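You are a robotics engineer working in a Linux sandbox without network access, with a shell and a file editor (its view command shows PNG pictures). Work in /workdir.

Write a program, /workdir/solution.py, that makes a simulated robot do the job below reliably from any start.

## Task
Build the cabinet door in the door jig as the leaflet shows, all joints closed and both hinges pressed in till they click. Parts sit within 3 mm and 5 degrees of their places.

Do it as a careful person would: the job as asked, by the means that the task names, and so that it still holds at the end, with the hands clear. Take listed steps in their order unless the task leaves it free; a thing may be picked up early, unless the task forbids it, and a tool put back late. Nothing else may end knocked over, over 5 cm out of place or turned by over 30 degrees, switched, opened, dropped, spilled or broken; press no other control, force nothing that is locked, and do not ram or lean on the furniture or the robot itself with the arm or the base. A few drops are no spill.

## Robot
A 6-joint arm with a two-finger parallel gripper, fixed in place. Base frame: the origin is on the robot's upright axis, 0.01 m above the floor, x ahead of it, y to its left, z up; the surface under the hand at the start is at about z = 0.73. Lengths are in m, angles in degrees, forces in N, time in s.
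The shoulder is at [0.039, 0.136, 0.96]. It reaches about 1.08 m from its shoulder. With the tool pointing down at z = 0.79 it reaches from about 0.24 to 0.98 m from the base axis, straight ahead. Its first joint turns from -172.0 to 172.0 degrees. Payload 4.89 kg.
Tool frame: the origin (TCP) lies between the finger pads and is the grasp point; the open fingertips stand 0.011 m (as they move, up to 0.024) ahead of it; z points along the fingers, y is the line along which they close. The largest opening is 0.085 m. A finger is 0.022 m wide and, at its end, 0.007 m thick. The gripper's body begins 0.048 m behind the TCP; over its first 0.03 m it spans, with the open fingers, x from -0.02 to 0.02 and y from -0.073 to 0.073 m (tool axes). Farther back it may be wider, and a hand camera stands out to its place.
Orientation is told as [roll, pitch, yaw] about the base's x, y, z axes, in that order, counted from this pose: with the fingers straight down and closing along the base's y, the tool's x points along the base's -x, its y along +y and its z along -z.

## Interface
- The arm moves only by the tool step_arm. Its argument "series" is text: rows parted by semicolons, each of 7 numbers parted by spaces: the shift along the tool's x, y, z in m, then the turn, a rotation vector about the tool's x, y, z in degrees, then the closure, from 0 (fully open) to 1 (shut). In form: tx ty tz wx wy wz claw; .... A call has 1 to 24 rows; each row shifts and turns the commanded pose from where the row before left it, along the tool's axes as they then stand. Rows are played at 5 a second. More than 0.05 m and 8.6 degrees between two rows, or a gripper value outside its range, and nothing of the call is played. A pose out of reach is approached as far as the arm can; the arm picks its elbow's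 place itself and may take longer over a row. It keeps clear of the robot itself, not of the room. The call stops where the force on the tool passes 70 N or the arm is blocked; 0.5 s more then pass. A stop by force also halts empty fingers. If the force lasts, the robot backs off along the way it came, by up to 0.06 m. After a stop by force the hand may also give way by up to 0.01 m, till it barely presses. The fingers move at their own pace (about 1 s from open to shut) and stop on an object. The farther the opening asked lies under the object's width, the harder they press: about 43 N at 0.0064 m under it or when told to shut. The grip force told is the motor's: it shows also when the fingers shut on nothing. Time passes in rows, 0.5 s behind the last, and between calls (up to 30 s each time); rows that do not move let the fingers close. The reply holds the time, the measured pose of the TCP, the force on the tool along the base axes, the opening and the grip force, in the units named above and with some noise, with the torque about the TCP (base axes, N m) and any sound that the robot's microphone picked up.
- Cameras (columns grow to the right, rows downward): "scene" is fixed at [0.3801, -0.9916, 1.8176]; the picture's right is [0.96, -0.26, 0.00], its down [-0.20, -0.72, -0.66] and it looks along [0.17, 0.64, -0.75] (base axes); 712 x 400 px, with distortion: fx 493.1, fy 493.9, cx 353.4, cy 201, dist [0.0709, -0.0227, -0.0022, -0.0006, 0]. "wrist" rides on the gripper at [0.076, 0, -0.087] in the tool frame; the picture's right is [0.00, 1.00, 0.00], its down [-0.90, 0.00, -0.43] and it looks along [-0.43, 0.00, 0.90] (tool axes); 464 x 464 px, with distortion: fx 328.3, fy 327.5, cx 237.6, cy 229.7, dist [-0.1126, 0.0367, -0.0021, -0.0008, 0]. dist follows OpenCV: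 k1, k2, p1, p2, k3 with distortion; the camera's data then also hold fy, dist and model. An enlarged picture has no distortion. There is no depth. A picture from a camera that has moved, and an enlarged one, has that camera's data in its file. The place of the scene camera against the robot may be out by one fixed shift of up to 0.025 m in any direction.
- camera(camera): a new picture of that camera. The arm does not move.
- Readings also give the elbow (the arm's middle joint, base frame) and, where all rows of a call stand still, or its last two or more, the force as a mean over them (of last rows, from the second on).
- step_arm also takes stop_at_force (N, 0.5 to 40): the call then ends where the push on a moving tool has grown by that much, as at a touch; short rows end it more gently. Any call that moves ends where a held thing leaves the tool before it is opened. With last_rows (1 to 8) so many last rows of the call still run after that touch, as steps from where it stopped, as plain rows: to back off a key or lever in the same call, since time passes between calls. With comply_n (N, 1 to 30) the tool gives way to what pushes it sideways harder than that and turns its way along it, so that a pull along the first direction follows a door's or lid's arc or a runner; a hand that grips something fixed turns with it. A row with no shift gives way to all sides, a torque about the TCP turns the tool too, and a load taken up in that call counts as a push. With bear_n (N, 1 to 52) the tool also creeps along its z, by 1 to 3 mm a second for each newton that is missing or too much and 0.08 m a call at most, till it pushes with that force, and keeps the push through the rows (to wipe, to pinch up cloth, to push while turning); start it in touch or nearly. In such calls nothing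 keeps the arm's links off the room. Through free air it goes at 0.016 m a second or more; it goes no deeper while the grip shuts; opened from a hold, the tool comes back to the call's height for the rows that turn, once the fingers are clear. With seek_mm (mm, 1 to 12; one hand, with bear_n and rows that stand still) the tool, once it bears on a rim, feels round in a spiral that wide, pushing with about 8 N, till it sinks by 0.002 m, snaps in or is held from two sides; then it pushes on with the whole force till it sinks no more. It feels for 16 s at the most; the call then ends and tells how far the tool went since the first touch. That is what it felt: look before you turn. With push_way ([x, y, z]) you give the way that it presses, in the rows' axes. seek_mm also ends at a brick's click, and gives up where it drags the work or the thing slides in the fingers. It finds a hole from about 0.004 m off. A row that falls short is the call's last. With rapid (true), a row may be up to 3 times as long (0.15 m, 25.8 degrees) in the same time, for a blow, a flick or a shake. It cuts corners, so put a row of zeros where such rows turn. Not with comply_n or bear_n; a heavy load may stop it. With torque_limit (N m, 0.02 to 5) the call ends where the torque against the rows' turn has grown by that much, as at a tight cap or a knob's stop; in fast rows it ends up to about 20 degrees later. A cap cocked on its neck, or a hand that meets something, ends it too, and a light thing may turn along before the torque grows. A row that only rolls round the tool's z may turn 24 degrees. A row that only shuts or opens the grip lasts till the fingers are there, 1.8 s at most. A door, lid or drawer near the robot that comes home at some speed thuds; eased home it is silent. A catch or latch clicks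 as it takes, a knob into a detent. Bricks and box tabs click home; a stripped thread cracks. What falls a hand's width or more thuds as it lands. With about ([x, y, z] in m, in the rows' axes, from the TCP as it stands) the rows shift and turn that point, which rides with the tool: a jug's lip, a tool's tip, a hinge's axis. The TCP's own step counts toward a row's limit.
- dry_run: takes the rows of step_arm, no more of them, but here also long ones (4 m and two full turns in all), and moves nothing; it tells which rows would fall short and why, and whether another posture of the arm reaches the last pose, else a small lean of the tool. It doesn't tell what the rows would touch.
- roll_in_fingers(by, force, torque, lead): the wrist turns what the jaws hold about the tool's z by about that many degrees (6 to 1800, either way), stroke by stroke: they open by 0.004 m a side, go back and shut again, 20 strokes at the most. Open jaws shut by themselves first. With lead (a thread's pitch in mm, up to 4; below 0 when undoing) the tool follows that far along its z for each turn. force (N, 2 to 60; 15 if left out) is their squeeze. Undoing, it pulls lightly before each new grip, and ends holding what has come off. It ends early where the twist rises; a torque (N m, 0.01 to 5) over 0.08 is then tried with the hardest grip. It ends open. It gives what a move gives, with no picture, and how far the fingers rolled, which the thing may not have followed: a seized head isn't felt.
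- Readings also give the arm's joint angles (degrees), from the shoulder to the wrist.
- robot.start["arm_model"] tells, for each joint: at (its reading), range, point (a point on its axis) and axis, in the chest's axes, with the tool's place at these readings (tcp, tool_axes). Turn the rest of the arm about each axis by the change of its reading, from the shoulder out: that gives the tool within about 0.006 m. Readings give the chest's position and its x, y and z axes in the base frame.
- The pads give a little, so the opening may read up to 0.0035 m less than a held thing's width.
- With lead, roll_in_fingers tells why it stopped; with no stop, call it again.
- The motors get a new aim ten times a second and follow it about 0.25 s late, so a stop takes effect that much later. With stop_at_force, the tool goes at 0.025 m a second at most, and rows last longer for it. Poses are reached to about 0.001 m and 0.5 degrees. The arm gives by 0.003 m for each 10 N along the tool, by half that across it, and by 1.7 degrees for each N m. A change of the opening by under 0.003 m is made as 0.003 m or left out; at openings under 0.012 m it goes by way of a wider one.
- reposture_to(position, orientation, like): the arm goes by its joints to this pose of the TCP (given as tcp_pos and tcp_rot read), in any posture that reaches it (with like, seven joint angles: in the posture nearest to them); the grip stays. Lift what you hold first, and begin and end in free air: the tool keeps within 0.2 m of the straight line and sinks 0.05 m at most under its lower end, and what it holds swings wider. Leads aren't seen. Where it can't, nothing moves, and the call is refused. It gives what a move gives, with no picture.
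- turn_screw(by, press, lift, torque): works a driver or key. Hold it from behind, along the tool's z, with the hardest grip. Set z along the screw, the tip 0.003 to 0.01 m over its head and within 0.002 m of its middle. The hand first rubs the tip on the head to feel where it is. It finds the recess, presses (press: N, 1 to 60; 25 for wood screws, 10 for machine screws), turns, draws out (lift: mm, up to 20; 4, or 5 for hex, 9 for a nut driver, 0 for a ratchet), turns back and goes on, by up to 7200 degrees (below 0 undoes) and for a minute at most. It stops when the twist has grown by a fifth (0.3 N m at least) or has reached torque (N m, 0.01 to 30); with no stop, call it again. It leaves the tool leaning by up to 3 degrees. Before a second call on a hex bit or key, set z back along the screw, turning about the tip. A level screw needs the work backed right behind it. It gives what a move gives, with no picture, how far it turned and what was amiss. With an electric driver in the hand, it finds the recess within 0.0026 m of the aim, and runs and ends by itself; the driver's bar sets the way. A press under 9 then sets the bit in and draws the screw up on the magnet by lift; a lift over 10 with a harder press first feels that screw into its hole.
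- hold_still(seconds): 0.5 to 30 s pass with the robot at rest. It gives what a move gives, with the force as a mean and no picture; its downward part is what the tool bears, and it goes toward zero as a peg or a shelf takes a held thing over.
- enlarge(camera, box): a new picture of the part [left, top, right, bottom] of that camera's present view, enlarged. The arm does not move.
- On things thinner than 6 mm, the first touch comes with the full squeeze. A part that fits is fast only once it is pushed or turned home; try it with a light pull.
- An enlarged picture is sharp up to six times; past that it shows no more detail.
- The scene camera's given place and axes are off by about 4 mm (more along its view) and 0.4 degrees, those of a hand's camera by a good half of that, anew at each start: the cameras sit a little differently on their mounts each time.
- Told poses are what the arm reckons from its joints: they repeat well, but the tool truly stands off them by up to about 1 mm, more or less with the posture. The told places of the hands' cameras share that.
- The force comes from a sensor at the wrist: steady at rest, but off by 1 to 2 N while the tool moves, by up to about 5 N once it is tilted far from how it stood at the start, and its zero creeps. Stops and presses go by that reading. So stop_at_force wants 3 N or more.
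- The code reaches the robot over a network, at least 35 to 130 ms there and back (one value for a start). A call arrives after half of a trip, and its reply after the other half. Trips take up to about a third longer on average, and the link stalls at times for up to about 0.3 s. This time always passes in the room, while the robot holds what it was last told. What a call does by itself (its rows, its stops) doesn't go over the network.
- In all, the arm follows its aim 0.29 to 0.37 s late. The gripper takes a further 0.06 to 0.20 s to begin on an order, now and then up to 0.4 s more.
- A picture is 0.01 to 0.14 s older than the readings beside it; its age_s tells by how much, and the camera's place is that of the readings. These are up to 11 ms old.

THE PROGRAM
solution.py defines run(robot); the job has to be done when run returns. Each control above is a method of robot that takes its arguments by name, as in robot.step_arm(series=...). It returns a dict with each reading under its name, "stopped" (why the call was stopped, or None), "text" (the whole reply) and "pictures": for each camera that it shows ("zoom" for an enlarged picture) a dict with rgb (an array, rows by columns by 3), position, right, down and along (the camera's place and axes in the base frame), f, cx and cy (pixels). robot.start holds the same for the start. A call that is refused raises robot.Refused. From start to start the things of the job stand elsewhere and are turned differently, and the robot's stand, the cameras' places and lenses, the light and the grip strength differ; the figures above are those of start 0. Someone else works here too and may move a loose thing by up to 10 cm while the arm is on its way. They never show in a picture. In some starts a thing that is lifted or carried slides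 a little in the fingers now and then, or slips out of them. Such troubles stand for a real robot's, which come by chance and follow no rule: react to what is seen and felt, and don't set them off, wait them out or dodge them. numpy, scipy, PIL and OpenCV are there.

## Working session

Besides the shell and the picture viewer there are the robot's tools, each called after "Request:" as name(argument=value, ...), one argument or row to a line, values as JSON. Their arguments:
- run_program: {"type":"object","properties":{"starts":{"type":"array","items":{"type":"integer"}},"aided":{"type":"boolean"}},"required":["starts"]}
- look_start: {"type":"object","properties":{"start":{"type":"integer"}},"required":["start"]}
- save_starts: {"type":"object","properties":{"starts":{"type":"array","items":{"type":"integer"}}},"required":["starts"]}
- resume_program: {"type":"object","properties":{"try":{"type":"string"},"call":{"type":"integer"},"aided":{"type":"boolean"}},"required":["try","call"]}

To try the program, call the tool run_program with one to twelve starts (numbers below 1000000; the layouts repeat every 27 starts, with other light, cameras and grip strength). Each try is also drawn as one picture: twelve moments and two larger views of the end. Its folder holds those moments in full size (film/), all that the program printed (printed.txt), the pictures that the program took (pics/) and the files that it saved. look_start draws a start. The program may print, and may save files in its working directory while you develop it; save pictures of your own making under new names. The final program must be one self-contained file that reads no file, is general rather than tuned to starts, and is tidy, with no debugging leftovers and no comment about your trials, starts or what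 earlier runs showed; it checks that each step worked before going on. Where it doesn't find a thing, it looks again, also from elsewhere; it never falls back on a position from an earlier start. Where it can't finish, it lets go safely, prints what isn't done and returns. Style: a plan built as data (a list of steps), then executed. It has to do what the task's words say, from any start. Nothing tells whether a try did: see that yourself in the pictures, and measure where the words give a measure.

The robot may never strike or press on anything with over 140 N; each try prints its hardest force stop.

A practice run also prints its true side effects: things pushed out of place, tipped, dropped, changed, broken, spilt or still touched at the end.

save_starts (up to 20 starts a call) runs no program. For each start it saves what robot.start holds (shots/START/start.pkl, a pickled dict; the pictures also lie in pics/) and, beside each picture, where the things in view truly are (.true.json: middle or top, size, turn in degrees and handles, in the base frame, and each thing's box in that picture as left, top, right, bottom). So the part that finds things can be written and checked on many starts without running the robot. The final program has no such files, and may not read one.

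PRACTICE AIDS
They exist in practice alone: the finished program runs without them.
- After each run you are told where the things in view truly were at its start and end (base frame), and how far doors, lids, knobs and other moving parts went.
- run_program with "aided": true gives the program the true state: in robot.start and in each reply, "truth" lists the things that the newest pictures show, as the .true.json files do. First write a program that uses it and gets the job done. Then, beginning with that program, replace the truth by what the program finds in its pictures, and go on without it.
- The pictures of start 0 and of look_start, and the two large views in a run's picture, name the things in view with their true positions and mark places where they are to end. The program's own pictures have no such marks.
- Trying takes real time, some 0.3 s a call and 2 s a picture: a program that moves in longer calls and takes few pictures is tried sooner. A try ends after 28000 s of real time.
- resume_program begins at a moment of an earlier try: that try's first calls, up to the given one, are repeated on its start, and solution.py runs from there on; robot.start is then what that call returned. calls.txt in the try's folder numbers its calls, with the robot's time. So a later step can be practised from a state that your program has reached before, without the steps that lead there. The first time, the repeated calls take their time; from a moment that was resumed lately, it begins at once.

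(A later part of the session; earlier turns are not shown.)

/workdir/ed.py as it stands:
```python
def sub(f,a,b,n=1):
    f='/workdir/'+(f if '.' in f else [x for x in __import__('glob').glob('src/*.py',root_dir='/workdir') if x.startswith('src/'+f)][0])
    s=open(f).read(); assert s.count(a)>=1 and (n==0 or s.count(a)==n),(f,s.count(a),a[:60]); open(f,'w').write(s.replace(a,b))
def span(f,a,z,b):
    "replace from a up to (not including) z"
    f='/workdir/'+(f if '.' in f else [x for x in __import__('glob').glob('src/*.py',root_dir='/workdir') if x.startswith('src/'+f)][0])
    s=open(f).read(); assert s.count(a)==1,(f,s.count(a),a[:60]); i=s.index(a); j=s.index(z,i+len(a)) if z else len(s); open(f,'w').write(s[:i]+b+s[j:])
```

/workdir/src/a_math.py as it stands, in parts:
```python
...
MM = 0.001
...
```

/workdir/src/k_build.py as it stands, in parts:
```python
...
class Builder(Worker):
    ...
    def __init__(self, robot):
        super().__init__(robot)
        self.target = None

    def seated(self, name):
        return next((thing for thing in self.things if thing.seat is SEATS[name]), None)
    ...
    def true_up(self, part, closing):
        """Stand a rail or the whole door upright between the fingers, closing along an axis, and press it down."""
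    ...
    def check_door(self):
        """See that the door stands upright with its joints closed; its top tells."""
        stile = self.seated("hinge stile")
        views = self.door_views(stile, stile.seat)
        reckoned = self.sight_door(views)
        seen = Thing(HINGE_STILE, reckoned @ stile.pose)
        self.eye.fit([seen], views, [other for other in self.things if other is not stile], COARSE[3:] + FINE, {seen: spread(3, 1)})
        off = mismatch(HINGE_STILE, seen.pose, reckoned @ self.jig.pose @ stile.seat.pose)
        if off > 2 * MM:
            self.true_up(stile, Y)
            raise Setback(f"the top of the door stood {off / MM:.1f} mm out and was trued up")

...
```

```bash
cd /workdir && cat src/h_bench.py src/f_find.py
```

```text
# ---------------------------------------------------------------- the bench

COARSE = (8, 7, 6, 5, 4, 3, 2.5, 2, 1.5)
FINE = (3, 2.5, 2, 1.5, 1, 0.8, 0.6, 0.5)
FIXED = spread(1e-4, 1e-5)
STANDING = spread((10, 10, 0.4), (0.1, 0.1, 6))
PARTS = PLAIN_STILE, HINGE_STILE, END_RAIL, CENTER_RAIL, SLAT, HINGE
FURNITURE = JIG, RAIL_BLOCK, SLAT_BLOCK, SLAT_ROW
SIDE_STAND = -1
BENCH_AREA = (0.33, -0.9), (1.25, 0.72)
WORK_SPACE = block(300, 1150, 2)
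SWEEP = ([(0.62, y, 0, 8) for y in (0.34, 0.08, -0.18, -0.44)] + [(0.83, y, 0, -6) for y in (-0.44, -0.18, 0.08, 0.34)]
         + [(0.7, y, 75, -4) for y in (0.38, 0.16, -0.06, -0.3)] + [(0.72, y, -85, -4) for y in (-0.5, -0.26, -0.02, 0.22)]
         + [(0.72, y, -160, -4) for y in (0.1, -0.14)])
# Each search: the shapes, how many guesses to try, the kinds of posture and perhaps a range of yaws.
FIRST_SEARCHES = [*[([shape], 5, [usual_poses]) for shape in (HINGE_STILE, PLAIN_STILE, JIG, RAIL_BLOCK)],
                  ([LEAFLET], 4, [usual_poses], (-135, -45)),
                  ([HINGE_STILE, PLAIN_STILE], 10, [lying_poses]),
                  ([END_RAIL, CENTER_RAIL], 10, [lying_poses]),
                  ([HINGE], 20, [lying_poses])]
SEARCHES_AFTER_A_FALL = [([shape], 16, [resting_poses, lying_poses, fallen_poses]) for shape in PARTS]


def bench_colour(views):
    return np.median(np.vstack([view.rgb[view.clear][::7] for view in views]), axis=0)


def believable(shape):
    """The likeness from which a thing counts as seen."""
    return {HINGE: 0.42, SLAT: 0.42, SLAT_ROW: 0.35, JIG: 0.3, LEAFLET: 0.15}.get(shape, 0.5)


def gazing(point, distance, yaw, pitch):
    """The tool pose that has the point amid the part of the picture that the fingers leave free."""
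    camera = tool_down(yaw, pitch) @ CAMERA
    ray = unit(camera[:3, 2] - 0.2 * camera[:3, 1])
    return pose(camera[:3, :3], point - distance * ray) @ inv(CAMERA)


class Bench:
    """What stands where, and the looking and travelling that keep this knowledge fresh."""

    def __init__(self, robot):
        self.robot, self.arm, self.eye = robot, Arm(robot), Eye()
        self.things, self.refuted, self.level = [], [], 0.8
        self.side_camera = camera_pose(robot.start["pictures"]["scene"])
        self.tint = self.side_tint = self.jig = self.area = self.grip = self.last_seen = None
        self.stands = itertools.count()

    def all(self, *shapes):
        return [thing for thing in self.things if thing.shape in shapes]

    def loose(self, *shapes):
        return [thing for thing in self.all(*shapes) if thing.seat is None]

    @property
    def held(self):
        return next((thing for thing in self.things if thing.held), None)

    def room(self, without=(), extra=()):
        things = [thing for thing in self.things if not thing.held and thing not in without]
        return Room(self.arm.kinematics, self.level, things + list(extra))

    def overhang(self, points):
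        """How far these points stand out of the area that is known to be bench."""
        return (points[:, :2] @ self.area[:, :2].T + self.area[:, 2]).max()

    def check_hold(self):
        if "left the tool" in self.arm.reading["text"]:
            self.arm.wait(4)
        if self.held and self.arm.gap < self.grip.width * 0.6 - 1.5 * MM:
            self.lose(self.held, "slipped out of the fingers")

    def risk(self, poses):
        """Grows with the chance that the held part, if it fell on this way, would end off the bench or behind the jig."""
        track = np.array([apply(T, self.held.middle) for T in poses])
        bounce = 0.015 + 0.4 * np.abs(track[:, 2] - self.level)
        edge = np.array([self.overhang(point[None]) for point in track]) - 0.06
        along, behind, _ = apply(inv(self.jig.pose), track).T
        return np.sum(bounce + np.exp(edge / bounce) + 0.4 * ramp(behind / bounce, -1, 1) * ramp(np.abs(along), 0.4, 0.2))

    def travel(self, goal):
        """Go to a tool pose by a free way: a short one, or with a part in the hand one of little risk."""
        arm, thing = self.arm, self.held
        load = (boxes_of(thing), self.risk) if thing else (None, len)
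        ways = list(itertools.islice(self.room().routes(arm.aim, goal, arm.gap, *load), 10 if thing else 1))
        if not ways:
            raise Setback("there is no free way for the arm")
        way = ways[0]
        if thing:
            way = min(ways, key=self.risk)
            way = [between(arm.aim, way[0], 0.35), *way[:-1], between([arm.aim, *way][-2], goal, 0.65), goal]
        arrived = arm.play(way, rest=2)
        self.check_hold()
        if not arrived:
            raise Setback(f"the arm was stopped on its way ({arm.reading['stopped']})")

    def stand_clear(self):
        self.travel(moved(tool_down(), (0.42, 0.15, 1.15)))

    # ---- pictures

    def frame(self, name, camera, points, border):
        """The box of a camera's picture that holds these points, with a border of some pixels."""
        lens = self.robot.start["pictures"][name]
        size = np.array(lens["rgb"].shape[1::-1])
        local = apply(inv(camera), points)
        flat = np.clip(local[:, :2] / np.maximum(local[:, 2:], 0.02), -0.56 * size / lens["f"], 0.56 * size / lens["f"])
        square = (flat ** 2).sum(1, keepdims=True)
        pixels = lens["f"] * flat * (1 + lens["dist"][0] * square + lens["dist"][1] * square ** 2) + (lens["cx"], lens["cy"])
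        half = size * np.clip(((np.ptp(pixels, axis=0) / 2 + border) / size).max(), 1 / 12, 1 / 2)
        middle = np.clip((pixels.min(0) + pixels.max(0)) / 2, half, size - half)
        return [int(v) for v in (*(middle - half), *(middle + half))]

    def snap(self, *subjects):
        """Views of the hand camera: the whole picture, and one enlarged on each set of points that it shows."""
        def view_of(box):
            view = HandView(self.robot.enlarge(camera="wrist", box=box)["pictures"]["zoom"], stand, self.arm.gap)
            if self.tint is not None:
                view.develop(self.tint)
            return view

        stand, side = next(self.stands), len(self.robot.start["pictures"]["wrist"]["rgb"])
        whole = view_of([0, 0, side, side])
        camera = self.eye.camera(whole)
        frames = [self.frame("wrist", camera, points, 14) for points in subjects
                  if np.abs(whole.project(apply(inv(camera), points.mean(0))) - whole.centre).max() < side / 2]
        return [whole] + [view_of(box) for box in frames if box[2] - box[0] < 0.82 * side]

    def side_view(self, points):
        """A view of the fixed camera, enlarged on these points."""
        arm, box = self.arm, self.frame("scene", self.side_camera, points, 14)
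        view = SideView(self.robot.enlarge(camera="scene", box=box)["pictures"]["zoom"], SIDE_STAND, arm.gap,
                        self.side_camera, arm.at, arm.kinematics.balls(arm.angles))
        if self.side_tint is None:
            self.side_tint = bench_colour([view])
        view.develop(self.side_tint)
        return view

    def sweep(self, turned=0):
        """Views of the whole bench from high above."""
        self.arm.opening = OPEN
        views = []
        for x, y, yaw, pitch in SWEEP:
            tool = gazing((x, y, 0.74), 0.43, yaw + turned, pitch)
            if self.room().clearance(tool, OPEN) > 0.01:
                self.travel(tool)
                views += self.snap()
        return views

    def stands_for(self, thing, count, distance, sides=()):
        """Tool poses that show the thing from well apart, if possible also from the given sides."""
        room, options = self.room(), []
        marks = apply(thing.pose, evenly(thing.shape.skin, 30))
        others = [(inv(other.pose), other) for other in self.things
                  if other is not thing and np.linalg.norm(other.middle - thing.middle) < other.shape.radius + distance]
        for yaw, pitch in itertools.product(range(-150, 151, 30), (22, 5, -15, -32)[:3 + bool(len(sides))]):
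            for reach in (distance, distance + 0.08, distance + 0.16):
                tool = gazing(thing.middle, reach, yaw, pitch)
                eye = (tool @ CAMERA)[:3, 3]
                ray = unit(thing.middle - eye)
                if room.clearance(tool, OPEN) > 0.02:
                    hidden = np.zeros(len(marks), bool)
                    for back, other in others:
                        hidden |= other.shape.hides(apply(back, eye), apply(back, marks))
                    options.append((tool, ray, 2 * hidden.mean() + 2 * (reach - distance), self.arm.kinematics.angles(tool)))
                    break
        chosen, rays, q = [], [], self.arm.angles
        for side in [*sides, *[np.zeros(3)] * count][:min(count, len(options))]:
            def cost(option):
                parted = min([np.linalg.norm(option[1] - ray) for ray in rays], default=0)
                return option[2] + 2 * option[1] @ side - 2 * min(parted, 0.75) + np.abs(option[3] - q).max() / 250
            tool, ray, _, q = options.pop(min(range(len(options)), key=lambda i: cost(options[i])))
            chosen.append(tool)
            rays.append(ray)
        return chosen

    def look_at(self, thing, count=2, distance=0.25, sides=(), enlarged=True):
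        stands, views = self.stands_for(thing, count, distance, sides), []
        while stands:
            turns = [np.abs(self.arm.kinematics.angles(tool) - self.arm.angles).max() for tool in stands]
            self.travel(stands.pop(int(np.argmin(turns))))
            if self.arm.gap < OPEN - 2 * MM:
                self.arm.set_opening(OPEN)
            views += self.snap(*[thing.corners] * enlarged)
        return views

    # ---- finding

    def showing(self, thing, views, scene, least=0.15, most=8):
        """Those views that show the thing best, and at least this share of it."""
        def shown(view):
            share = self.eye.unhidden(view, thing, marks, scene).mean()
            return (share > least) * share / np.linalg.norm(self.eye.camera(view)[:3, 3] - thing.middle)

        marks = evenly(thing.shape.skin, 40)
        shares = [shown(view) for view in views]
        return [views[i] for i in np.argsort(shares)[::-1][:most] if shares[i] > 0]

    def fitted(self, shape, place, views, reaches=COARSE, instead=None, leeway=spread(10, 6)):
        """A thing fitted from this pose, and its likeness.

        That is nil inside another thing. It counts less in mid-air, and for a hinge stile that hides its cups.
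        """
        thing, scene = Thing(shape, place), [other for other in self.things if other is not instead]
        views, wanted = self.showing(thing, views, scene), min(3, len(views))
        self.eye.fit([thing], views, scene, reaches, {thing: STANDING if shape in FURNITURE else leeway})
        sunk = -box_gap(boxes_of(thing), self.room(without=[instead, *self.all(LEAFLET)]).all)
        doubled = any(other.shape is shape and mismatch(shape, other.pose, thing.pose) < 5 * MM for other in scene)
        if doubled or sunk > overlap_allowed(shape):
            return thing, 0.0
        afloat = sunk < -4 * MM and shape in PARTS
        blank = shape is HINGE_STILE and thing.pose[2, 1] > 0.5
        return thing, self.eye.likeness(thing, views, scene) * min(1, len(views) / wanted) * 0.75 ** afloat * 0.8 ** blank

    def likeliest(self, evidence, views, shapes, count, postures, yaws=(0, 360)):
        """The thing of these shapes that the views bear out best, or None. Poses once refuted count less."""
        def merit(pair):
            thing, likeness = pair
            return likeness * 0.8 ** sum(shape is thing.shape and mismatch(shape, place, thing.pose) < 8 * MM
                                         for shape, place in self.refuted)

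        tried = [self.fitted(shape, T, views) for shape in shapes if shape in self.missing()
                 for poses_of in postures for T in evidence.guesses(shape, count, poses_of(shape), yaws)]
        best = max(tried, key=merit, default=None)
        return best[0] if best and merit(best) > believable(best[0].shape) else None

    def evidence(self, views):
        evidence = Evidence(self.eye, views, *BENCH_AREA, self.level)
        for thing in self.things:
            if thing.seat is None or thing.shape is PLAIN_STILE:
                evidence.erase(thing)
        return evidence

    def find_level(self, views):
        """The bench's height and, roughly, the camera's seat, from the hinge stile that lies flat on the bench."""
        postures = [shift(z=lift) @ resting_poses(HINGE_STILE)[0] for lift in np.arange(0, 0.07, Evidence.LAYER)]
        tried = []
        for place in Evidence(self.eye, views, *BENCH_AREA, 0.705, 17).guesses(HINGE_STILE, 4, postures):
            for end_for_end in (0, 180):
                eye, stile = Eye(), Thing(HINGE_STILE, place @ turn(Y, end_for_end))
                eye.fit([stile], views, [], (12, 12, 10) + COARSE, {stile: spread(10, (0.3, 6, 0.3))}, learn_mount=True)
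                tried.append((eye.likeness(stile, views, []), eye, stile))
        likeness, eye, stile = max(tried, key=lambda item: item[0], default=(0, None, None))
        if likeness < believable(HINGE_STILE):
            raise Setback("the bench was not found")
        self.eye, self.level = eye, stile.middle[2] - 9.5 * MM

    def missing(self):
        shapes = [shape for shape, count in KIT.items() if len(self.all(shape)) < count]
        return shapes + [SLAT_ROW] * (SLAT_BLOCK in shapes)

    def add_rack(self, row, views):
        """Add the slat block and its slats. The row found may be out by a slot: its end slats tell."""
        def ends_seen(place):
            return min(self.fitted(SLAT, place @ RACK_SLOTS[i], views, COARSE[3:])[1] for i in (0, -1))

        place = max((row.pose @ shift(y=slots * 36 * MM) for slots in (0, 1, -1)), key=ends_seen)
        self.things += [Thing(SLAT_BLOCK, place)] + [Thing(SLAT, place @ slot) for slot in RACK_SLOTS]

    def find_missing(self, views):
        """Add what the views show of the things not found yet. Returns the names of needed ones still missing."""
        evidence = self.evidence(views)
        if row := self.likeliest(evidence, views, [SLAT_ROW], 8, [resting_poses]):
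            self.add_rack(row, views)
        for search in SEARCHES_AFTER_A_FALL if self.jig else FIRST_SEARCHES + SEARCHES_AFTER_A_FALL:
            while thing := self.likeliest(evidence, views, *search):
                self.things.append(thing)
                evidence.erase(thing)
        return [shape.name for shape in self.missing() if shape not in (LEAFLET, RAIL_BLOCK, SLAT_ROW)]

    def forget_moved(self, views):
        """Forget the loose things that the views ought to show and do not."""
        for thing in self.loose(*PARTS, RAIL_BLOCK):
            if len(self.showing(thing, views, [other for other in self.things if other is not thing], least=0.6)) > 1:
                if self.fitted(thing.shape, thing.pose, views, FINE, instead=thing)[1] < 0.5 * believable(thing.shape):
                    self.things.remove(thing)

    def lose(self, thing, why):
        """Strike a part off, to be looked for again about where it was."""
        self.things.remove(thing)
        self.last_seen = apply(thing.place(self.arm.at), thing.shape.middle)
        raise Setback(f"the {thing.shape.name} {why}")

    def find_again(self):
        """Look for lost parts: round where one was last seen, then all over the bench."""
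        spot = Thing(HINGE, shift(*self.last_seen[:2], self.level + 0.02))
        for look in (lambda: self.look_at(spot, 5, 0.36, enlarged=False), self.sweep, lambda: self.sweep(turned=35)):
            views = look()
            self.find_missing(views)
            self.forget_moved(views)
            missing = self.find_missing(views)
            if not missing:
                self.last_seen = None
                return
        raise GiveUp("not found again: " + ", ".join(missing))

    def orient_jig(self, views):
        """Turn the jig's frame so that its label, which marks the hinge side, lies toward -Y."""
        strip = np.array([(x, y, 0) for x in range(-62, 63, 4) for y in (-40, -28)]) * MM

        def whiteness(T):
            shares = [np.zeros(5)]
            for view in views:
                pixels = view.project(apply(inv(self.eye.camera(view)) @ T, strip))
                shares.append(sample(view.colours, pixels[None])[0, view.shows(pixels), GREY])
            return np.concatenate(shares).mean()

        self.jig.pose = max((self.jig.pose, self.jig.pose @ turn(Z, 180)), key=whiteness)

    def calibrate(self, views):
        """Learn the camera's seat and the bench's height from the large things, seen from all round."""
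        large = self.all(JIG, PLAIN_STILE, HINGE_STILE, RAIL_BLOCK, END_RAIL, CENTER_RAIL)
        self.eye.fit(large, views, self.things, FINE, learn_mount=True)
        feet = [2 * thing.middle[2] - np.sort(thing.corners[:, 2])[-4:].mean()
                for thing in self.all(PLAIN_STILE, HINGE_STILE, RAIL_BLOCK)]
        self.level = float(np.median(feet))
        self.jig.pose = shift(*self.jig.pose[:2, 3], self.level + 12 * MM) @ turn(Z, heading(self.jig.pose[:3, 0]))
        self.eye.fit([self.jig], views, self.things, FINE, {self.jig: spread((2, 2, 0.05), (0.01, 0.01, 1))})
        slats = self.all(SLAT)
        self.eye.fit(slats, views, self.things, COARSE[3:], {slat: spread((4, 1, 1), 0.3) for slat in slats})

    def calibrate_side(self):
        """Learn where the fixed camera truly stands, from the things that the hand camera has found."""
        marks = self.all(JIG, PLAIN_STILE, HINGE_STILE, RAIL_BLOCK, END_RAIL, CENTER_RAIL) + self.all(SLAT)[::3]
        fixed = dict.fromkeys(marks, FIXED)

        def tried(camera, views, reaches):
            for view in views:
                view.told = camera
            camera = camera @ self.eye.fit(marks, views, self.things, reaches, fixed, sway=spread(12, 0.4))[SIDE_STAND]
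            for view in views:
                view.told = camera
            return np.mean([self.eye.support(mark, views, self.things) for mark in marks]), camera

        def searched(views, step, count, reaches):
            offsets = itertools.product(step * (np.arange(count) - count // 2), repeat=2)
            return max((tried(self.side_camera @ shift(x, y), views, reaches) for x, y in offsets), key=lambda pair: pair[0])[1]

        subjects = [JIG, HINGE_STILE], [JIG], [HINGE_STILE, PLAIN_STILE], [SLAT], [RAIL_BLOCK, CENTER_RAIL]
        wide, *close = [self.side_view(np.vstack([thing.corners for thing in self.all(*shapes)])) for shapes in subjects]
        self.side_camera = searched([wide], 15 * MM, 5, (12, 10, 8, 6, 4, 3))
        self.side_camera = searched(close, 6 * MM, 5, COARSE[1:7])
        self.side_camera = searched(close, 0, 1, FINE)

    def identify(self, views):
        self.tint = bench_colour(views)
        for view in views:
            view.develop(self.tint)
        self.find_level(views)
        return self.find_missing(views)

    def survey(self):
        """Find the jig and every part."""
        self.things, self.level = [], 0.8
        views = self.sweep()
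        if self.identify(views):
            views += self.sweep(turned=35)
            if missing := self.find_missing(views):
                raise Setback("not found: " + ", ".join(missing))
        self.jig, = self.all(JIG)
        self.jig.seat = SEATS["jig"]
        along = self.jig.pose[:3, 0]
        ends = [apply(self.jig.pose, block((end * 70, end * 220), (-110, 45), (0, 30)).corners) for end in (1, -1)]
        for tool in sorted(self.stands_for(self.jig, 3, 0.34, (along, -along)), key=lambda T: -self.arm.kinematics.angles(T)[5]):
            self.travel(tool)
            views += self.snap(*ends)
        self.orient_jig(views)
        self.calibrate(views)
        self.stand_clear()
        self.calibrate_side()
        corners = np.vstack([thing.corners for thing in self.things] + [self.jig.middle + WORK_SPACE.corners])
        self.area = ConvexHull(corners[corners[:, 2] < self.level + 0.03, :2]).equations


class Evidence:
    """Edges and colours of several views, gathered in level layers over a patch of the bench."""

    CELL, LAYER, DIRECTIONS = 2.5 * MM, 6 * MM, 12

    def __init__(self, eye, views, low, high, level, depth=13):
        self.low, self.level, self.taken = np.asarray(low, float), level, []
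        self.size = np.ceil((np.asarray(high) - low) / self.CELL).astype(int)
        self.layers = np.array([self._layer(eye, views, level + i * self.LAYER) for i in range(depth)])

    def _layer(self, eye, views, height):
        total = np.zeros((self.size[1], self.size[0], 7), np.float32)
        for view in views:
            T = inv(eye.camera(view)) @ shift(*self.low, height)
            lens = np.array([[view.f, 0, view.centre[0]], [0, view.f, view.centre[1]], [0, 0, 1]])
            mapping = lens @ (T[:3, [0, 1, 3]] * [self.CELL, self.CELL, 1])
            tones, colours, clear = (cv2.warpPerspective(image, mapping, tuple(self.size), flags=cv2.INTER_LINEAR | cv2.WARP_INVERSE_MAP)
                                     for image in (view.tones, view.colours, view.clear.astype(np.float32)))
            dx, dy = cv2.Sobel(tones, -1, 1, 0, scale=0.25), cv2.Sobel(tones, -1, 0, 1, scale=0.25)
            ones = np.ones((1, 3), np.float32)
            cosine, sine = cv2.transform(dx * dx - dy * dy, ones), cv2.transform(2 * dx * dy, ones)
            strength = cv2.magnitude(cosine, sine) + 0.09 ** 2
            clear = cv2.erode(clear, None)
            total += cv2.merge([cosine / strength, sine / strength, colours, np.ones_like(clear)]) * clear[..., None]
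        cosine, sine, *colours, _ = cv2.split(total / (total[..., 6:] + 0.3))
        angles = 2 * np.pi * np.arange(self.DIRECTIONS, dtype=np.float32) / self.DIRECTIONS
        edges = [cosine * np.cos(a) + sine * np.sin(a) for a in angles]
        edges = [(edge + cv2.dilate(edge, None)) / 2 for edge in edges]
        return (np.clip(edges + colours, 0, 1) * 255).astype(np.uint8)

    def erase(self, thing):
        """Take out the edges and the colour that a found thing accounts for; others may still lie under it."""
        self.taken.append((thing.shape.solids, thing.pose))
        mask = np.zeros(self.layers.shape[2:], np.uint8)
        for solid in thing.shape.solids:
            cells = (apply(thing.pose, solid.corners)[:, :2] - self.low) / self.CELL
            cv2.fillConvexPoly(mask, cv2.convexHull(cells.round().astype(np.int32)), 1)
        covered = cv2.dilate(mask, None) > 0
        if thing.shape is not JIG:
            self.layers[:, :self.DIRECTIONS, covered] = 55
        self.layers[:, self.DIRECTIONS + thing.shape.colour, covered] = 100

    def _pattern(self, shape, posture):
        """Edge points (as many lengthwise as crosswise), their directions and skin points, as seen from above."""
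        eye = apply(inv(posture), 10 * Z)
        top = len(self.layers) - 0.5

        def in_sight(points, wanted):
            return np.flatnonzero(wanted & (apply(posture, points)[:, 2] < top * self.LAYER) & ~shape.hides(eye, points))

        up = posture[2, :3]
        facing = shape.normals @ up > 0.05
        flat = np.abs(shape.tangents @ up) < 0.6
        plain = in_sight(shape.points, ((facing[0] != facing[1]) | (facing[0] & shape.sharp)) & flat)
        kinds = [plain[shape.lengthwise[plain] == kind] for kind in (True, False)]
        edges = np.concatenate([evenly(kind if len(kind) else plain, 32) for kind in kinds])
        skin = evenly(in_sight(shape.skin, shape.skin_normals @ up > 0.5), 24)
        tangents = shape.tangents[edges] @ posture[:3, :3].T
        return apply(posture, shape.points[edges]), heading(tangents.T) + 90, apply(posture, shape.skin[skin])

    def _mean(self, points, channel, cells):
        """For each cell, the mean evidence at these points about it."""
        _, channels, rows, columns = self.layers.shape
        x, y, layer = (points / [self.CELL, self.CELL, self.LAYER]).round().astype(int).T
        offsets = ((layer * channels + channel) * rows + y) * columns + x
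        return self.layers.ravel().take(offsets[:, None] + cells, mode="clip").mean(0) / 255

    def guesses(self, shape, count, postures, yaws=(0, 360)):
        """The likeliest poses of the shape, well apart from each other."""
        columns, colour = self.size[0], self.DIRECTIONS + shape.colour
        found = []
        for posture in postures:
            edges, normals, skin = self._pattern(shape, posture)
            anchor = skin[np.linalg.norm(skin - skin.mean(0), axis=1).argmin()]
            coloured = (self.layers[round(anchor[2] / self.LAYER), colour] > 100).astype(np.uint8)
            cells = np.flatnonzero(cv2.dilate(coloured, None, iterations=12))
            cells = cells[(cells // columns + cells % columns) % 2 == 0]
            for yaw in np.arange(*yaws, min(7, np.degrees(2 * self.CELL / shape.radius))):
                T = turn(Z, yaw) @ shift(-anchor[0], -anchor[1])
                turned_edges, turned_skin = apply(T, edges), apply(T, skin)
                direction = ((normals + yaw) / 180 * self.DIRECTIONS).round().astype(int) % self.DIRECTIONS
                likely = cells[self._mean(turned_skin[::3], colour, cells) > 0.2]
                likely = likely[np.argsort(-self._mean(turned_edges[::4], direction[::4], likely))[:300]]
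                scores = np.sqrt(self._mean(turned_edges[:32], direction[:32], likely) * self._mean(turned_skin, colour, likely)
                                 * self._mean(turned_edges[32:], direction[32:], likely))
                for i in np.argsort(-scores)[:6]:
                    place = self.low + np.array([likely[i] % columns, likely[i] // columns]) * self.CELL
                    found.append((scores[i], shift(*place, self.level) @ T @ posture))
        kept, taken = [], boxes(*self.taken) if self.taken else None
        for _, T in sorted(found, key=lambda item: -item[0])[:2500]:
            rivals = [other for other in kept if np.linalg.norm(apply(T, shape.middle) - apply(other, shape.middle)) < 0.03]
            reached = shape is LEAFLET or np.linalg.norm(T[:2, 3]) < 1.15
            if reached and len(rivals) < 4 and all(mismatch(shape, T, other) > 10 * MM for other in rivals):
                if taken is None or box_gap(boxes((shape.solids[:3], T)), taken) > -overlap_allowed(shape) - 4 * MM:
                    kept.append(T)
            if len(kept) == count:
                break
        return kept


def overlap_allowed(shape):
    """How deep the boxes of a thing may seem to lie in those of others."""
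    return (14 if shape in (HINGE, LEAFLET, SLAT, SLAT_BLOCK) else 4) * MM


def mismatch(shape, A, B):
    """How far the shape's corners lie apart between two poses, twins counting as the same."""
    return min(np.linalg.norm(apply(A @ twin, shape.corners) - apply(B, shape.corners), axis=1).max()
               for twin in shape.twins)
```

```bash
cd /workdir && cat dev_run.py | head -120; cat dev_drop.py; cat lg.sh; cat resume.txt
```

```text
import os,sys
def _wrap(cls,name,show):
    f=getattr(cls,name)
    def g(s,*a,**k):
        t0=time.process_time(); r=f(s,*a,**k); log(' ',name,show(s,r,*a),'cpu %.0f'%(time.process_time()-t0)); return r
    setattr(cls,name,g)
_wrap(Builder,'next_move',lambda s,r,seat:f'{r[0].shape.name} {r[1] and (fmt(r[1].tool),r[1].gap,r[1].vector.round(3))}' if not isinstance(r[1],Hold) else f'{r[0].shape.name} seat={r[2] and (r[2] is seat or fmt(r[2].pose))} cost {r[1].cost:.1f} grip {fmt(r[1].grip.tool)} open {r[1].opening*1e3:.0f} rock {apart(r[1].rock,np.eye(4))[1]:.0f}')
_wrap(Builder,'refresh',lambda s,r,t:f'{t.shape.name} {fmt(t.pose)} {verr(t)}')
_wrap(Builder,'take',lambda s,r,t,h:f'gap {s.arm.gap*1e3:.1f}/{h.grip.width*1e3:.1f}')
_wrap(Builder,'line_up',lambda s,r,seat,n:f'goal {fmt(inv(s.jig.pose@seat.pose)@r)} at {fmt(inv(s.jig.pose@seat.pose)@s.held.place(s.arm.at))}')
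_wrap(Builder,'lower',lambda s,r,seat,n:f'{r} {door(s,s.held)} {dforce(s)}')
_wrap(Builder,'press',lambda s,r,seat,n:f'{r} {door(s,s.held)} {dforce(s)}')
_wrap(Builder,'inspect',lambda s,r,t:f'{t.seat and t.seat.name} {r} {truth(s,{"slat":"door slat"}.get(t.shape.name,t.shape.name))}')
_JS=[]
for _n in ('joint_support','topmost'):
    def _g(s,*a,_f=getattr(Eye,_n)): _JS.append(_f(s,*a)); return _JS[-1]
    setattr(Eye,_n,_g)
_sj=Builder.sight_joined
def sj(s,t,seat,side):
    _JS.clear(); r=_sj(s,t,seat,side); log('  joined',seat.name,r[0],'home %.2f else %.2f'%(_JS[0],max(_JS[2:]))); return r
Builder.sight_joined=sj
_gt=Eye.groove_true
def gt(s,t,*a):
    r=_gt(s,t,*a); log('  groove',t.shape.name,'%.2f'%r); return r
Eye.groove_true=gt
_wrap(Builder,'find_missing',lambda s,r,v:f'{r} {[(t.shape.name,verr(t)) for t in s.things[-1:]]}')
_wrap(Builder,'touch_down',lambda s,r,*v:f'tip {(s.arm.at[2,3]-finger_reach(s.arm.gap)-s.level)*1e3:.1f} F {s.arm.force}')
_wrap(Builder,'put_down',lambda s,r,p:fmt(p))
_wrap(Builder,'survey',lambda s,r:f'{versus(s)} {fmt(s.eye.mount)} {s.level:.4f} {fmt(s.jig.pose)} side {fmt(inv(camera_pose(s.robot.start["pictures"]["scene"]))@s.side_camera)}')
_wrap(Arm,'feed',lambda s,r,*a:f'{r} {fmt(s.at)} F {s.force} T {s.torque}')
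_print=print
def print(*a,**k):
    if not k and sys.exc_info()[0] not in (None,Setback,GiveUp): log(traceback.format_exc())
    if not k: log('PRINT',*a); a=(f'[{_N[0]}]',)+a
    _print(*a,**k)
_carry=carry_out
_rec=Builder.recover
def rec(s):
    check(s,'recover'); _rec(s); pickle.dump(state(s),open(f'rec{_N[0]}.pkl','wb'))
Builder.recover=rec
def carry_out(b,step,tries):
    if step.action is Builder.__mro__[2].survey or step.title.startswith('find'):
        if b.things: return True
        step=step._replace(action=Builder.survey)
    elif step.arguments and b.seated(step.arguments[0]) and _RES: return True
    else: check(b,step.title)
    if _RES:
        _RES[0]-=1
        if _RES[0]<0: return True
    log('STEP',step.title,'t=%.0f'%b.arm.reading['time'])
    try: return _carry(b,step,tries)
    finally:
        if step.title.startswith('find'): pickle.dump(dict(views=_VIEWS,start=b.robot.start,truth=_TRUTH,state=state(b)),open('survey.pkl','wb'))
        _VIEWS.clear()
_run=run; _RES=[]
def run(robot):
    global Builder
    if 'arm_model' in robot.start and robot.start['time']<0.01: b=Builder(Spy(robot))
    else:
        L=[l.split() for l in open('/workdir/resume.txt') if l.strip()]
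        p,n=min(L,key=lambda l:np.linalg.norm(pickle.load(open('/workdir/runs/'+l[0],'rb'))['aim'][:3,3]-robot.start['tcp_pos']))
        b=resumed(robot,p); _RES.append(int(n))
        if b.last_seen is not None: b.recover()
    B=Builder; init=B.__init__
    B.__init__=lambda s,r:setattr(s,'__dict__',b.__dict__)
    try: _run(robot)
    except Exception: log(traceback.format_exc()); print('ERR',traceback.format_exc()[-300:])
    if b.jig: check(b,'end')
# injects drops at random points of carries
_DICE=np.random.default_rng(); _DROPS={}
_P={'plain stile':.2,'hinge stile':.6,'slat':.25,'end rail':.15,'center rail':.15,'cup hinge':.5}
_travel=Bench.travel; _play=Arm.play
def travel(s,goal):
    t=s.held
    if t and _DICE.random()<_P[t.shape.name]/(1+3*_DROPS.get(t.shape.name,0)*(t.shape is not SLAT))**2:
        def play(a,poses,**k):
            Arm.play=_play; n=int(_DICE.integers(1,max(2,min(len(poses)-2,16))))
            a.play(poses[:n]); a.opening=min(OPEN,a.gap+0.012); log('DROP',t.shape.name,door(s,t),'row',n,'of',len(poses)); a.play(poses[n:n+2],rest=1)
            if abs(a.at[2,2])<0.8: a.play([a.aim@shift(z=-0.03)])
            a.wait(2); a.set_opening(0); _DROPS[t.shape.name]=_DROPS.get(t.shape.name,0)+1; return False
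        Arm.play=play
    try: return _travel(s,goal)
    finally: Arm.play=_play
Bench.travel=travel
#!/bin/bash
# lg.sh RUN from to [width]
grep -v "  vs \|changed by as much\|checkpoint" /workdir/runs/$1/log.txt | awk -F'[][ ]' -v a=$2 -v b=$3 '$2>=a && $2<=b' | sed 's/, /,/g; s/ cpu [01]$//; s/ [0-9]*s\]/]/; s/  */ /g' | cut -c1-${4:-170}
028_start12/ck617.pkl 1
028_start15/ck778.pkl 1
028_start16/ck128.pkl 1
```

```bash
cd /workdir && cat > /tmp/e.py <<'E'
from ed import *
sub('k','''        self.target = None

    def seated''','''        self.target, self.times_trued = None, 0

    def seated''')
sub('k','''        if off > 2 * MM:
            self.true_up(stile, Y)''','''        if off > min(2 + self.times_trued, 4) * MM:
            self.times_trued += 1
            self.true_up(stile, Y)''')
E
PYTHONPATH=. python3 /tmp/e.py; cat t/c2.py; cat src/e_eye.py
```

```text
exec(open('/workdir/t/lib.py').read())
def errs(b):
    E=[]
    for t in b.things:
        n={'slat':'door slat'}.get(t.shape.name,t.shape.name); c=[x['centre'] for x in _TRUTH.values() if x['name']==n]
        if c and t.shape in PARTS: E.append(min((t.middle-x for x in c),key=np.linalg.norm)*1e3)
    E=np.array(E); E=E[np.abs(E).max(1)<8]; return 'mean %s sd %s mount %s'%(E.mean(0).round(1),E.std(0).round(1),fmt(b.eye.mount))
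if len(sys.argv)>1:
  for run in sys.argv[1:]:
    d=pickle.load(open(f'{run}/survey.pkl','rb')); _TRUTH.clear(); _TRUTH.update({(t['name'],tuple(t['centre'])):t for t in d['start']['truth']})
    b=offline(run[5:]+'/survey.pkl'); m=re.search(r'true plain stile (\[.*?\])',open(run+'/log.txt').read()); print(run[-2:],errs(b),m and m[1])
# ---------------------------------------------------------------- seeing

class Thing:
    """A shape at a pose: in the base frame, or in the tool frame while it is held."""

    def __init__(self, shape, place, held=False):
        self.shape, self.pose, self.held = shape, place, held
        self.seat = None
        self.groove_seen = 0.0

    @property
    def middle(self):
        return apply(self.pose, self.shape.middle)

    @property
    def corners(self):
        return apply(self.pose, self.shape.corners)

    def place(self, tool):
        """Its pose in the base frame while the tool has this pose."""
        return tool @ self.pose if self.held else self.pose


def sample(image, pixels):
    """The image at these (column, row) places; they come as a table of two dimensions."""
    return cv2.remap(image, pixels.astype(np.float32), None, cv2.INTER_LINEAR, borderMode=cv2.BORDER_REPLICATE)


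def ramp(values, start, end):
    return np.clip((values - start) / (end - start), 0, 1)


def spread(millimetres, degrees):
    """Six standard deviations of a pose; each argument is one number or one for each axis."""
    return np.r_[np.broadcast_to(millimetres, 3) * MM, np.radians(np.broadcast_to(degrees, 3))]


def camera_pose(picture):
    axes = np.c_[picture["right"], picture["down"], picture["along"]]
    return pose(Rotation.from_matrix(axes).as_matrix(), picture["position"])


class View:
    """An undistorted picture. Views of one stand were taken by one camera without moving."""

    def __init__(self, picture, stand, told, tool):
        self.rgb, self.f, self.stand = picture["rgb"], picture["f"], stand
        self.centre = np.array([picture["cx"], picture["cy"]]) - 0.5
        self.told, self.tool = told, tool
        self.clear = self.tones = self.colours = None

    def beside(self, bodies):
        """How far each pixel lies from these convex bodies, given by corners in the camera's frame."""
        free = np.ones(self.rgb.shape[:2], np.uint8)
        for corners in bodies:
            pixels = self.project(np.maximum(corners, [-np.inf, -np.inf, 0.01]))
            cv2.fillConvexPoly(free, cv2.convexHull(pixels.astype(np.int32)), 0)
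        return cv2.distanceTransform(free, cv2.DIST_L2, 3)

    def mask(self, covered, margin):
        """Leave out these pixels, a margin about them and the picture's border."""
        self.clear = np.pad(cv2.distanceTransform(np.uint8(~covered), cv2.DIST_L2, 3)[3:-3, 3:-3] > margin, 3)

    def develop(self, bench):
        """Work out tones for edges and the share of each colour, against the bench's colour."""
        rgb = self.rgb.astype(np.float32)
        red, green, blue = cv2.split(np.log((cv2.GaussianBlur(rgb, (0, 0), 0.9) + 8) / np.float32(bench + 8)))
        light = cv2.GaussianBlur(rgb.mean(2), (0, 0), 0.6) / np.float32(bench.mean())
        cool, leafy = blue - red, green - (red + blue) / 2
        lit = ramp(light, 0.1, 0.7)
        self.tones = cv2.merge([light, 1.5 * cool * lit, 3 * leafy * lit])
        plain = ramp(leafy, 0.04, 0.015)
        self.colours = cv2.merge([ramp(cool, 0.07, 0.13) * ramp(cool, 0.31, 0.25) * plain * lit,
                                  ramp(cool, 0.13, 0.08) * ramp(light, 0.98, 1.18) * plain,
                                  ramp(leafy, 0.03, 0.065) * ramp(light, 0.1, 0.3),
                                  ramp(cool, 0.18, 0.26) * plain * lit])
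        self.clear[3:-3, 3:-3] |= cv2.dilate(self.colours[3:-3, 3:-3, GREEN], np.ones((25, 1), np.uint8)) > 0.8

    def project(self, points):
        return self.f * points[..., :2] / np.maximum(points[..., 2:], 1e-3) + self.centre

    def shows(self, pixels):
        rows, columns = np.clip(pixels[:, ::-1].round(), 0, np.subtract(self.clear.shape, 1)).astype(int).T
        return self.clear[rows, columns]


class HandView(View):
    """A view of the hand camera, less the fingers."""

    def __init__(self, picture, stand, gap):
        told = camera_pose(picture)
        super().__init__(picture, stand, told, told @ inv(CAMERA))
        hand = [apply(inv(CAMERA), solid.corners) for solid in hand_solids(round(gap / MM))]
        dark = cv2.blur(self.rgb.max(2), (3, 3)) < 66
        self.mask((self.beside(hand[:8]) == 0) | (dark & (self.beside(hand[:11]) < self.f * 0.05)), 3 + self.f * 0.008)


class SideView(View):
    """A view of the fixed camera, less the arm and the hand."""

    def __init__(self, picture, stand, gap, camera, tool, balls):
        super().__init__(picture, stand, camera, tool)
        back, disc = inv(camera), np.array(ring(0, 0, 0, 2))[:, [0, 2, 1]]
        robot = [apply(back @ tool, solid.corners) for solid in hand_solids(round(gap / MM))]
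        robot += [apply(back, middle) + (radius + 5 * MM) * disc for middle, radius in zip(*balls)]
        self.mask(self.beside(robot) == 0, 2 + self.f * 0.002)


class Eye:
    """Fits things to views. It also learns how the camera truly sits on its mount."""

    def __init__(self):
        self.mount = np.eye(4)

    def camera(self, view):
        return view.told @ self.mount if isinstance(view, HandView) else view.told

    def relative(self, view, thing):
        """The thing's pose in the camera's frame."""
        return inv(self.camera(view)) @ thing.place(view.tool)

    def unhidden(self, view, thing, points, scene):
        """Which of the thing's points are in the picture and behind nothing of the scene."""
        camera = self.camera(view)
        eye, points = camera[:3, 3], apply(thing.place(view.tool), points)
        local = apply(inv(camera), points)
        seen = view.shows(view.project(local)) & (local[:, 2] > 0.03)
        rays = unit(points - eye)
        for other in scene:
            T = other.place(view.tool)
            toward = apply(T, other.shape.middle) - eye
            near = seen & ((rays @ toward) ** 2 > toward @ toward - other.shape.radius ** 2)
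            if near.any():
                back = inv(T)
                seen[near] = ~other.shape.hides(apply(back, eye), apply(back, points[near]))
        return seen

    def visible_edges(self, view, thing, scene):
        """Indices of the edge points that the view shows, and which of them lie close beside another edge."""
        shape, T = thing.shape, self.relative(view, thing)
        rays = inv(T)[:3, 3] - shape.points
        facing = (shape.normals * rays).sum(2) > 0
        outline = facing[0] != facing[1]
        sideways = unit(np.cross(rays, shape.tangents))
        widths = np.abs((shape.across * sideways).sum(2)) * view.f / np.linalg.norm(rays, axis=1)
        crowded = (facing & (widths > 0.7) & (widths < 2.5)).any(0)
        level = np.abs((unit(rays) * shape.tangents).sum(1)) < 0.95
        chosen = np.flatnonzero((outline | (facing[0] & shape.sharp)) & level)
        chosen = chosen[self.unhidden(view, thing, shape.points[chosen], {thing, *scene})]
        return chosen, crowded[chosen]

    @staticmethod
    def match(view, shape, T, chosen, reach):
        """Search across the edges, reach metres to each side, for the picture's own edges.

        Returns the points in the camera's frame, the search directions, the offsets found and the
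        reach in pixels, and the contrast found.
        """
        local = apply(T, shape.points[chosen])
        pixels = view.project(local)
        along = unit(view.project(local + 1e-4 * shape.tangents[chosen] @ T[:3, :3].T) - pixels)
        normal = along[:, ::-1] * [1, -1]
        window = np.clip(reach * view.f / np.median(local[:, 2]), 1.5, 45)
        steps = np.arange(-int(window) - 3, int(window) + 4)
        lines = pixels[:, None] + steps[:, None] * normal[:, None]
        profile = sum(sample(view.tones, lines + side * along[:, None]) for side in (-1.3, 0, 1.3)) / 3
        slope = np.linalg.norm(profile[:, 2:] - profile[:, :-2], axis=2)
        before, here, after = slope[:, :-2], slope[:, 1:-1], slope[:, 2:]
        offsets = steps[2:-2] + np.clip((after - before) / np.maximum(2 * (2 * here - before - after), 1e-6), -0.5, 0.5)
        contrast = here / (profile[:, 2:-2, 0] + 0.25)
        merit = np.sqrt(np.minimum(contrast, 0.3)) * np.exp(-0.7 * (offsets / window) ** 2)
        halo = here < 0.35 * cv2.dilate(slope, np.ones((1, 7), np.uint8))[:, 1:-1]
        merit *= (here >= before) & (here > after) & ~halo & (np.abs(offsets) <= window)
        if shape.colour == GREEN:
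            merit *= cv2.dilate(sample(view.colours, lines)[..., GREEN], np.ones((1, 5), np.uint8))[:, 2:-2] > 0.4
        best = np.arange(len(merit)), merit.argmax(1)
        return local, normal, offsets[best], window, contrast[best] * (merit[best] > 0)

    def fit(self, things, views, scene, reaches, leeway=None, learn_mount=False, sway=spread(0.25, 0.04)):
        """Move the things till their edges lie on those in the views, searching by reaches (mm) in turn.

        Each thing may be off by its leeway and each stand of a camera by the sway (see spread).
        Returns how each stand is off, in its camera's frame.
        """
        leeway = leeway or {}
        stands = sorted({view.stand for view in views})
        deviations = np.r_[np.ravel([leeway.get(thing, spread(10, 6)) for thing in things]),
                           np.tile(sway, len(stands)),
                           spread((2.5, 2.5, 6), 0.3) if learn_mount else spread(1e-4, 1e-5)]
        gone = np.zeros((len(deviations) // 6, 6))
        for round_, reach in enumerate(reaches):
            if round_ % 3 == 0:
                pairs = [(i, view, *self.visible_edges(view, thing, [*scene, *things]))
                         for i, thing in enumerate(things) for view in views]
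            matrix, pull = np.diag(deviations ** -2), -gone.ravel() / deviations ** 2
            for i, view, chosen, crowded in pairs:
                if len(chosen) < 4:
                    continue
                thing, k = things[i], len(things) + stands.index(view.stand)
                T = self.relative(view, thing) if thing.held else twist(-gone[k]) @ self.relative(view, thing)
                local, normal, offsets, window, contrast = self.match(view, thing.shape, T, chosen, reach * MM)
                scale = view.f / local[:, 2]
                rate = np.c_[normal, -(normal * local[:, :2]).sum(1) / local[:, 2]] * scale[:, None]
                own = rate @ T[:3, :3]
                by_camera = -np.c_[rate, np.cross(local, rate)]
                jacobian = np.c_[own, np.cross(thing.shape.points[chosen], own), by_camera * (not thing.held), by_camera]
                weights = ramp(contrast, 0.015, 0.08) / (1 + (offsets / (0.4 * window)) ** 2) ** 1.5
                variance = 0.3 ** 2 + crowded + (0.15 * MM * scale) ** 2 + (0.1 * window) ** 2
                kind = thing.shape.lengthwise[chosen].astype(int)
                weights /= variance * np.maximum(np.bincount(kind, weights) / 30, 1)[kind]
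                columns = (6 * np.array([i, k, len(gone) - 1])[:, None] + np.arange(6)).ravel()
                matrix[np.ix_(columns, columns)] += jacobian.T @ (jacobian * weights[:, None])
                pull[columns] += jacobian.T @ (weights * offsets)
            change = np.linalg.solve(matrix, pull).reshape(-1, 6)
            gone += change
            for thing, step in zip(things, change):
                thing.pose = thing.pose @ twist(step)
            if learn_mount:
                self.mount = self.mount @ twist(change[-1])
        return {stand: twist(off) for stand, off in zip(stands, gone[len(things):])}

    def support(self, thing, views, scene):
        """From 0 to 1: how well the thing's lengthwise edges, and its others, lie on edges in the views."""
        hits, shown = np.zeros((2, len(thing.shape.points)))
        for view in views:
            chosen, _ = self.visible_edges(view, thing, scene)
            if len(chosen):
                *_, offsets, window, contrast = self.match(view, thing.shape, self.relative(view, thing), chosen, 0.9 * MM)
                hits[chosen] += ramp(contrast, 0.02, 0.07) * ramp(np.abs(offsets) / window, 1, 0.5)
                shown[chosen] += 1
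        kinds = thing.shape.lengthwise, ~thing.shape.lengthwise
        return np.sqrt(np.prod([(hits[kind].sum() + 2) / (shown[kind].sum() + 5) for kind in kinds]))

    def joint_support(self, thing, views, scene):
        """The support, counting both cameras alike."""
        return np.mean([self.support(thing, [view for view in views if isinstance(view, kind)], scene)
                        for kind in (HandView, SideView)])

    def grooved(self, board, side, views, scene):
        """From -1 to 1: whether the views show a groove along this edge of a board. Nil if they hide the edge."""
        across, frame = np.arange(-6, 6.1, 0.5), GROOVES[board.shape]
        run = np.linspace(-0.6, 0.6, 61) * board.shape.radius / MM
        grid = np.array([[(side * 25, y, z) for y in across] for z in run]) * MM
        verdicts, weights = [0], [1]
        for view in views:
            T = self.relative(view, board) @ frame
            eye = inv(T)[:3, 3] - grid.mean((0, 1))
            width = side * unit(eye[:2])[0] * np.ptp(across) * MM * view.f / np.linalg.norm(eye)
            seen = self.unhidden(view, board, apply(frame, grid.mean(1)), set(scene) - {board})
            if width > 6 and seen.sum() > 10:
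                profile = np.median(np.log(sample(view.tones, view.project(apply(T, grid[seen])))[..., 0] + 0.05), axis=0)
                steps = np.std(profile - np.polyval(np.polyfit(across, profile, 3), across))
                verdicts.append(np.clip(np.log(steps / 0.02 + 1e-6), -1, 1))
                weights.append(width - 5)
        return np.average(verdicts, weights=weights)

    def groove_true(self, board, views, scene):
        """Above zero where the views show a board's groove on the edge where it is taken to be."""
        return self.grooved(board, 1, views, scene) - self.grooved(board, -1, views, scene)

    def topmost(self, slat, views, scene):
        """From -1 to 1: how much greener an upright slat's upper part is than the air above it."""
        def green(view, y, heights):
            points = np.array([(x, y, z) for x in range(-54, 55, 6) for z in heights]) * MM
            points = points[self.unhidden(view, slat, points, scene)]
            pixels = view.project(apply(self.relative(view, slat), points))
            return sample(view.colours, pixels[None])[..., GREEN].mean() if len(points) > 5 else np.nan

        steps = np.array([green(view, -3, (5, 9, 13, 16.5)) - green(view, 3, (23, 25, 27, 30)) for view in views])
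        return np.nansum(steps) / max(1, np.isfinite(steps).sum())

    def likeness(self, thing, views, scene):
        """From 0 to 1: how well edges and colour bear the thing out. Upright pale faces may take on the bench's colour."""
        shape, shares = thing.shape, [np.zeros(2)]
        least = 0.55 * (shape.colour == PALE) * ramp(shape.skin_normals @ thing.pose[2, :3], 0.7, 0.2)
        for view in views:
            T = self.relative(view, thing)
            seen = (unit(inv(T)[:3, 3] - shape.skin) * shape.skin_normals).sum(1) > 0.45
            seen[seen] = self.unhidden(view, thing, shape.skin[seen], {thing, *scene})
            if seen.any():
                colours = sample(view.colours, view.project(apply(T, shape.skin[seen]))[None])
                shares.append(np.maximum(colours[0, :, shape.colour], least[seen]))
        enough = 0.3 if shape.colour == GREY else 0.6
        return self.support(thing, views, scene) * ramp(np.concatenate(shares).mean(), 0.05, enough)
```

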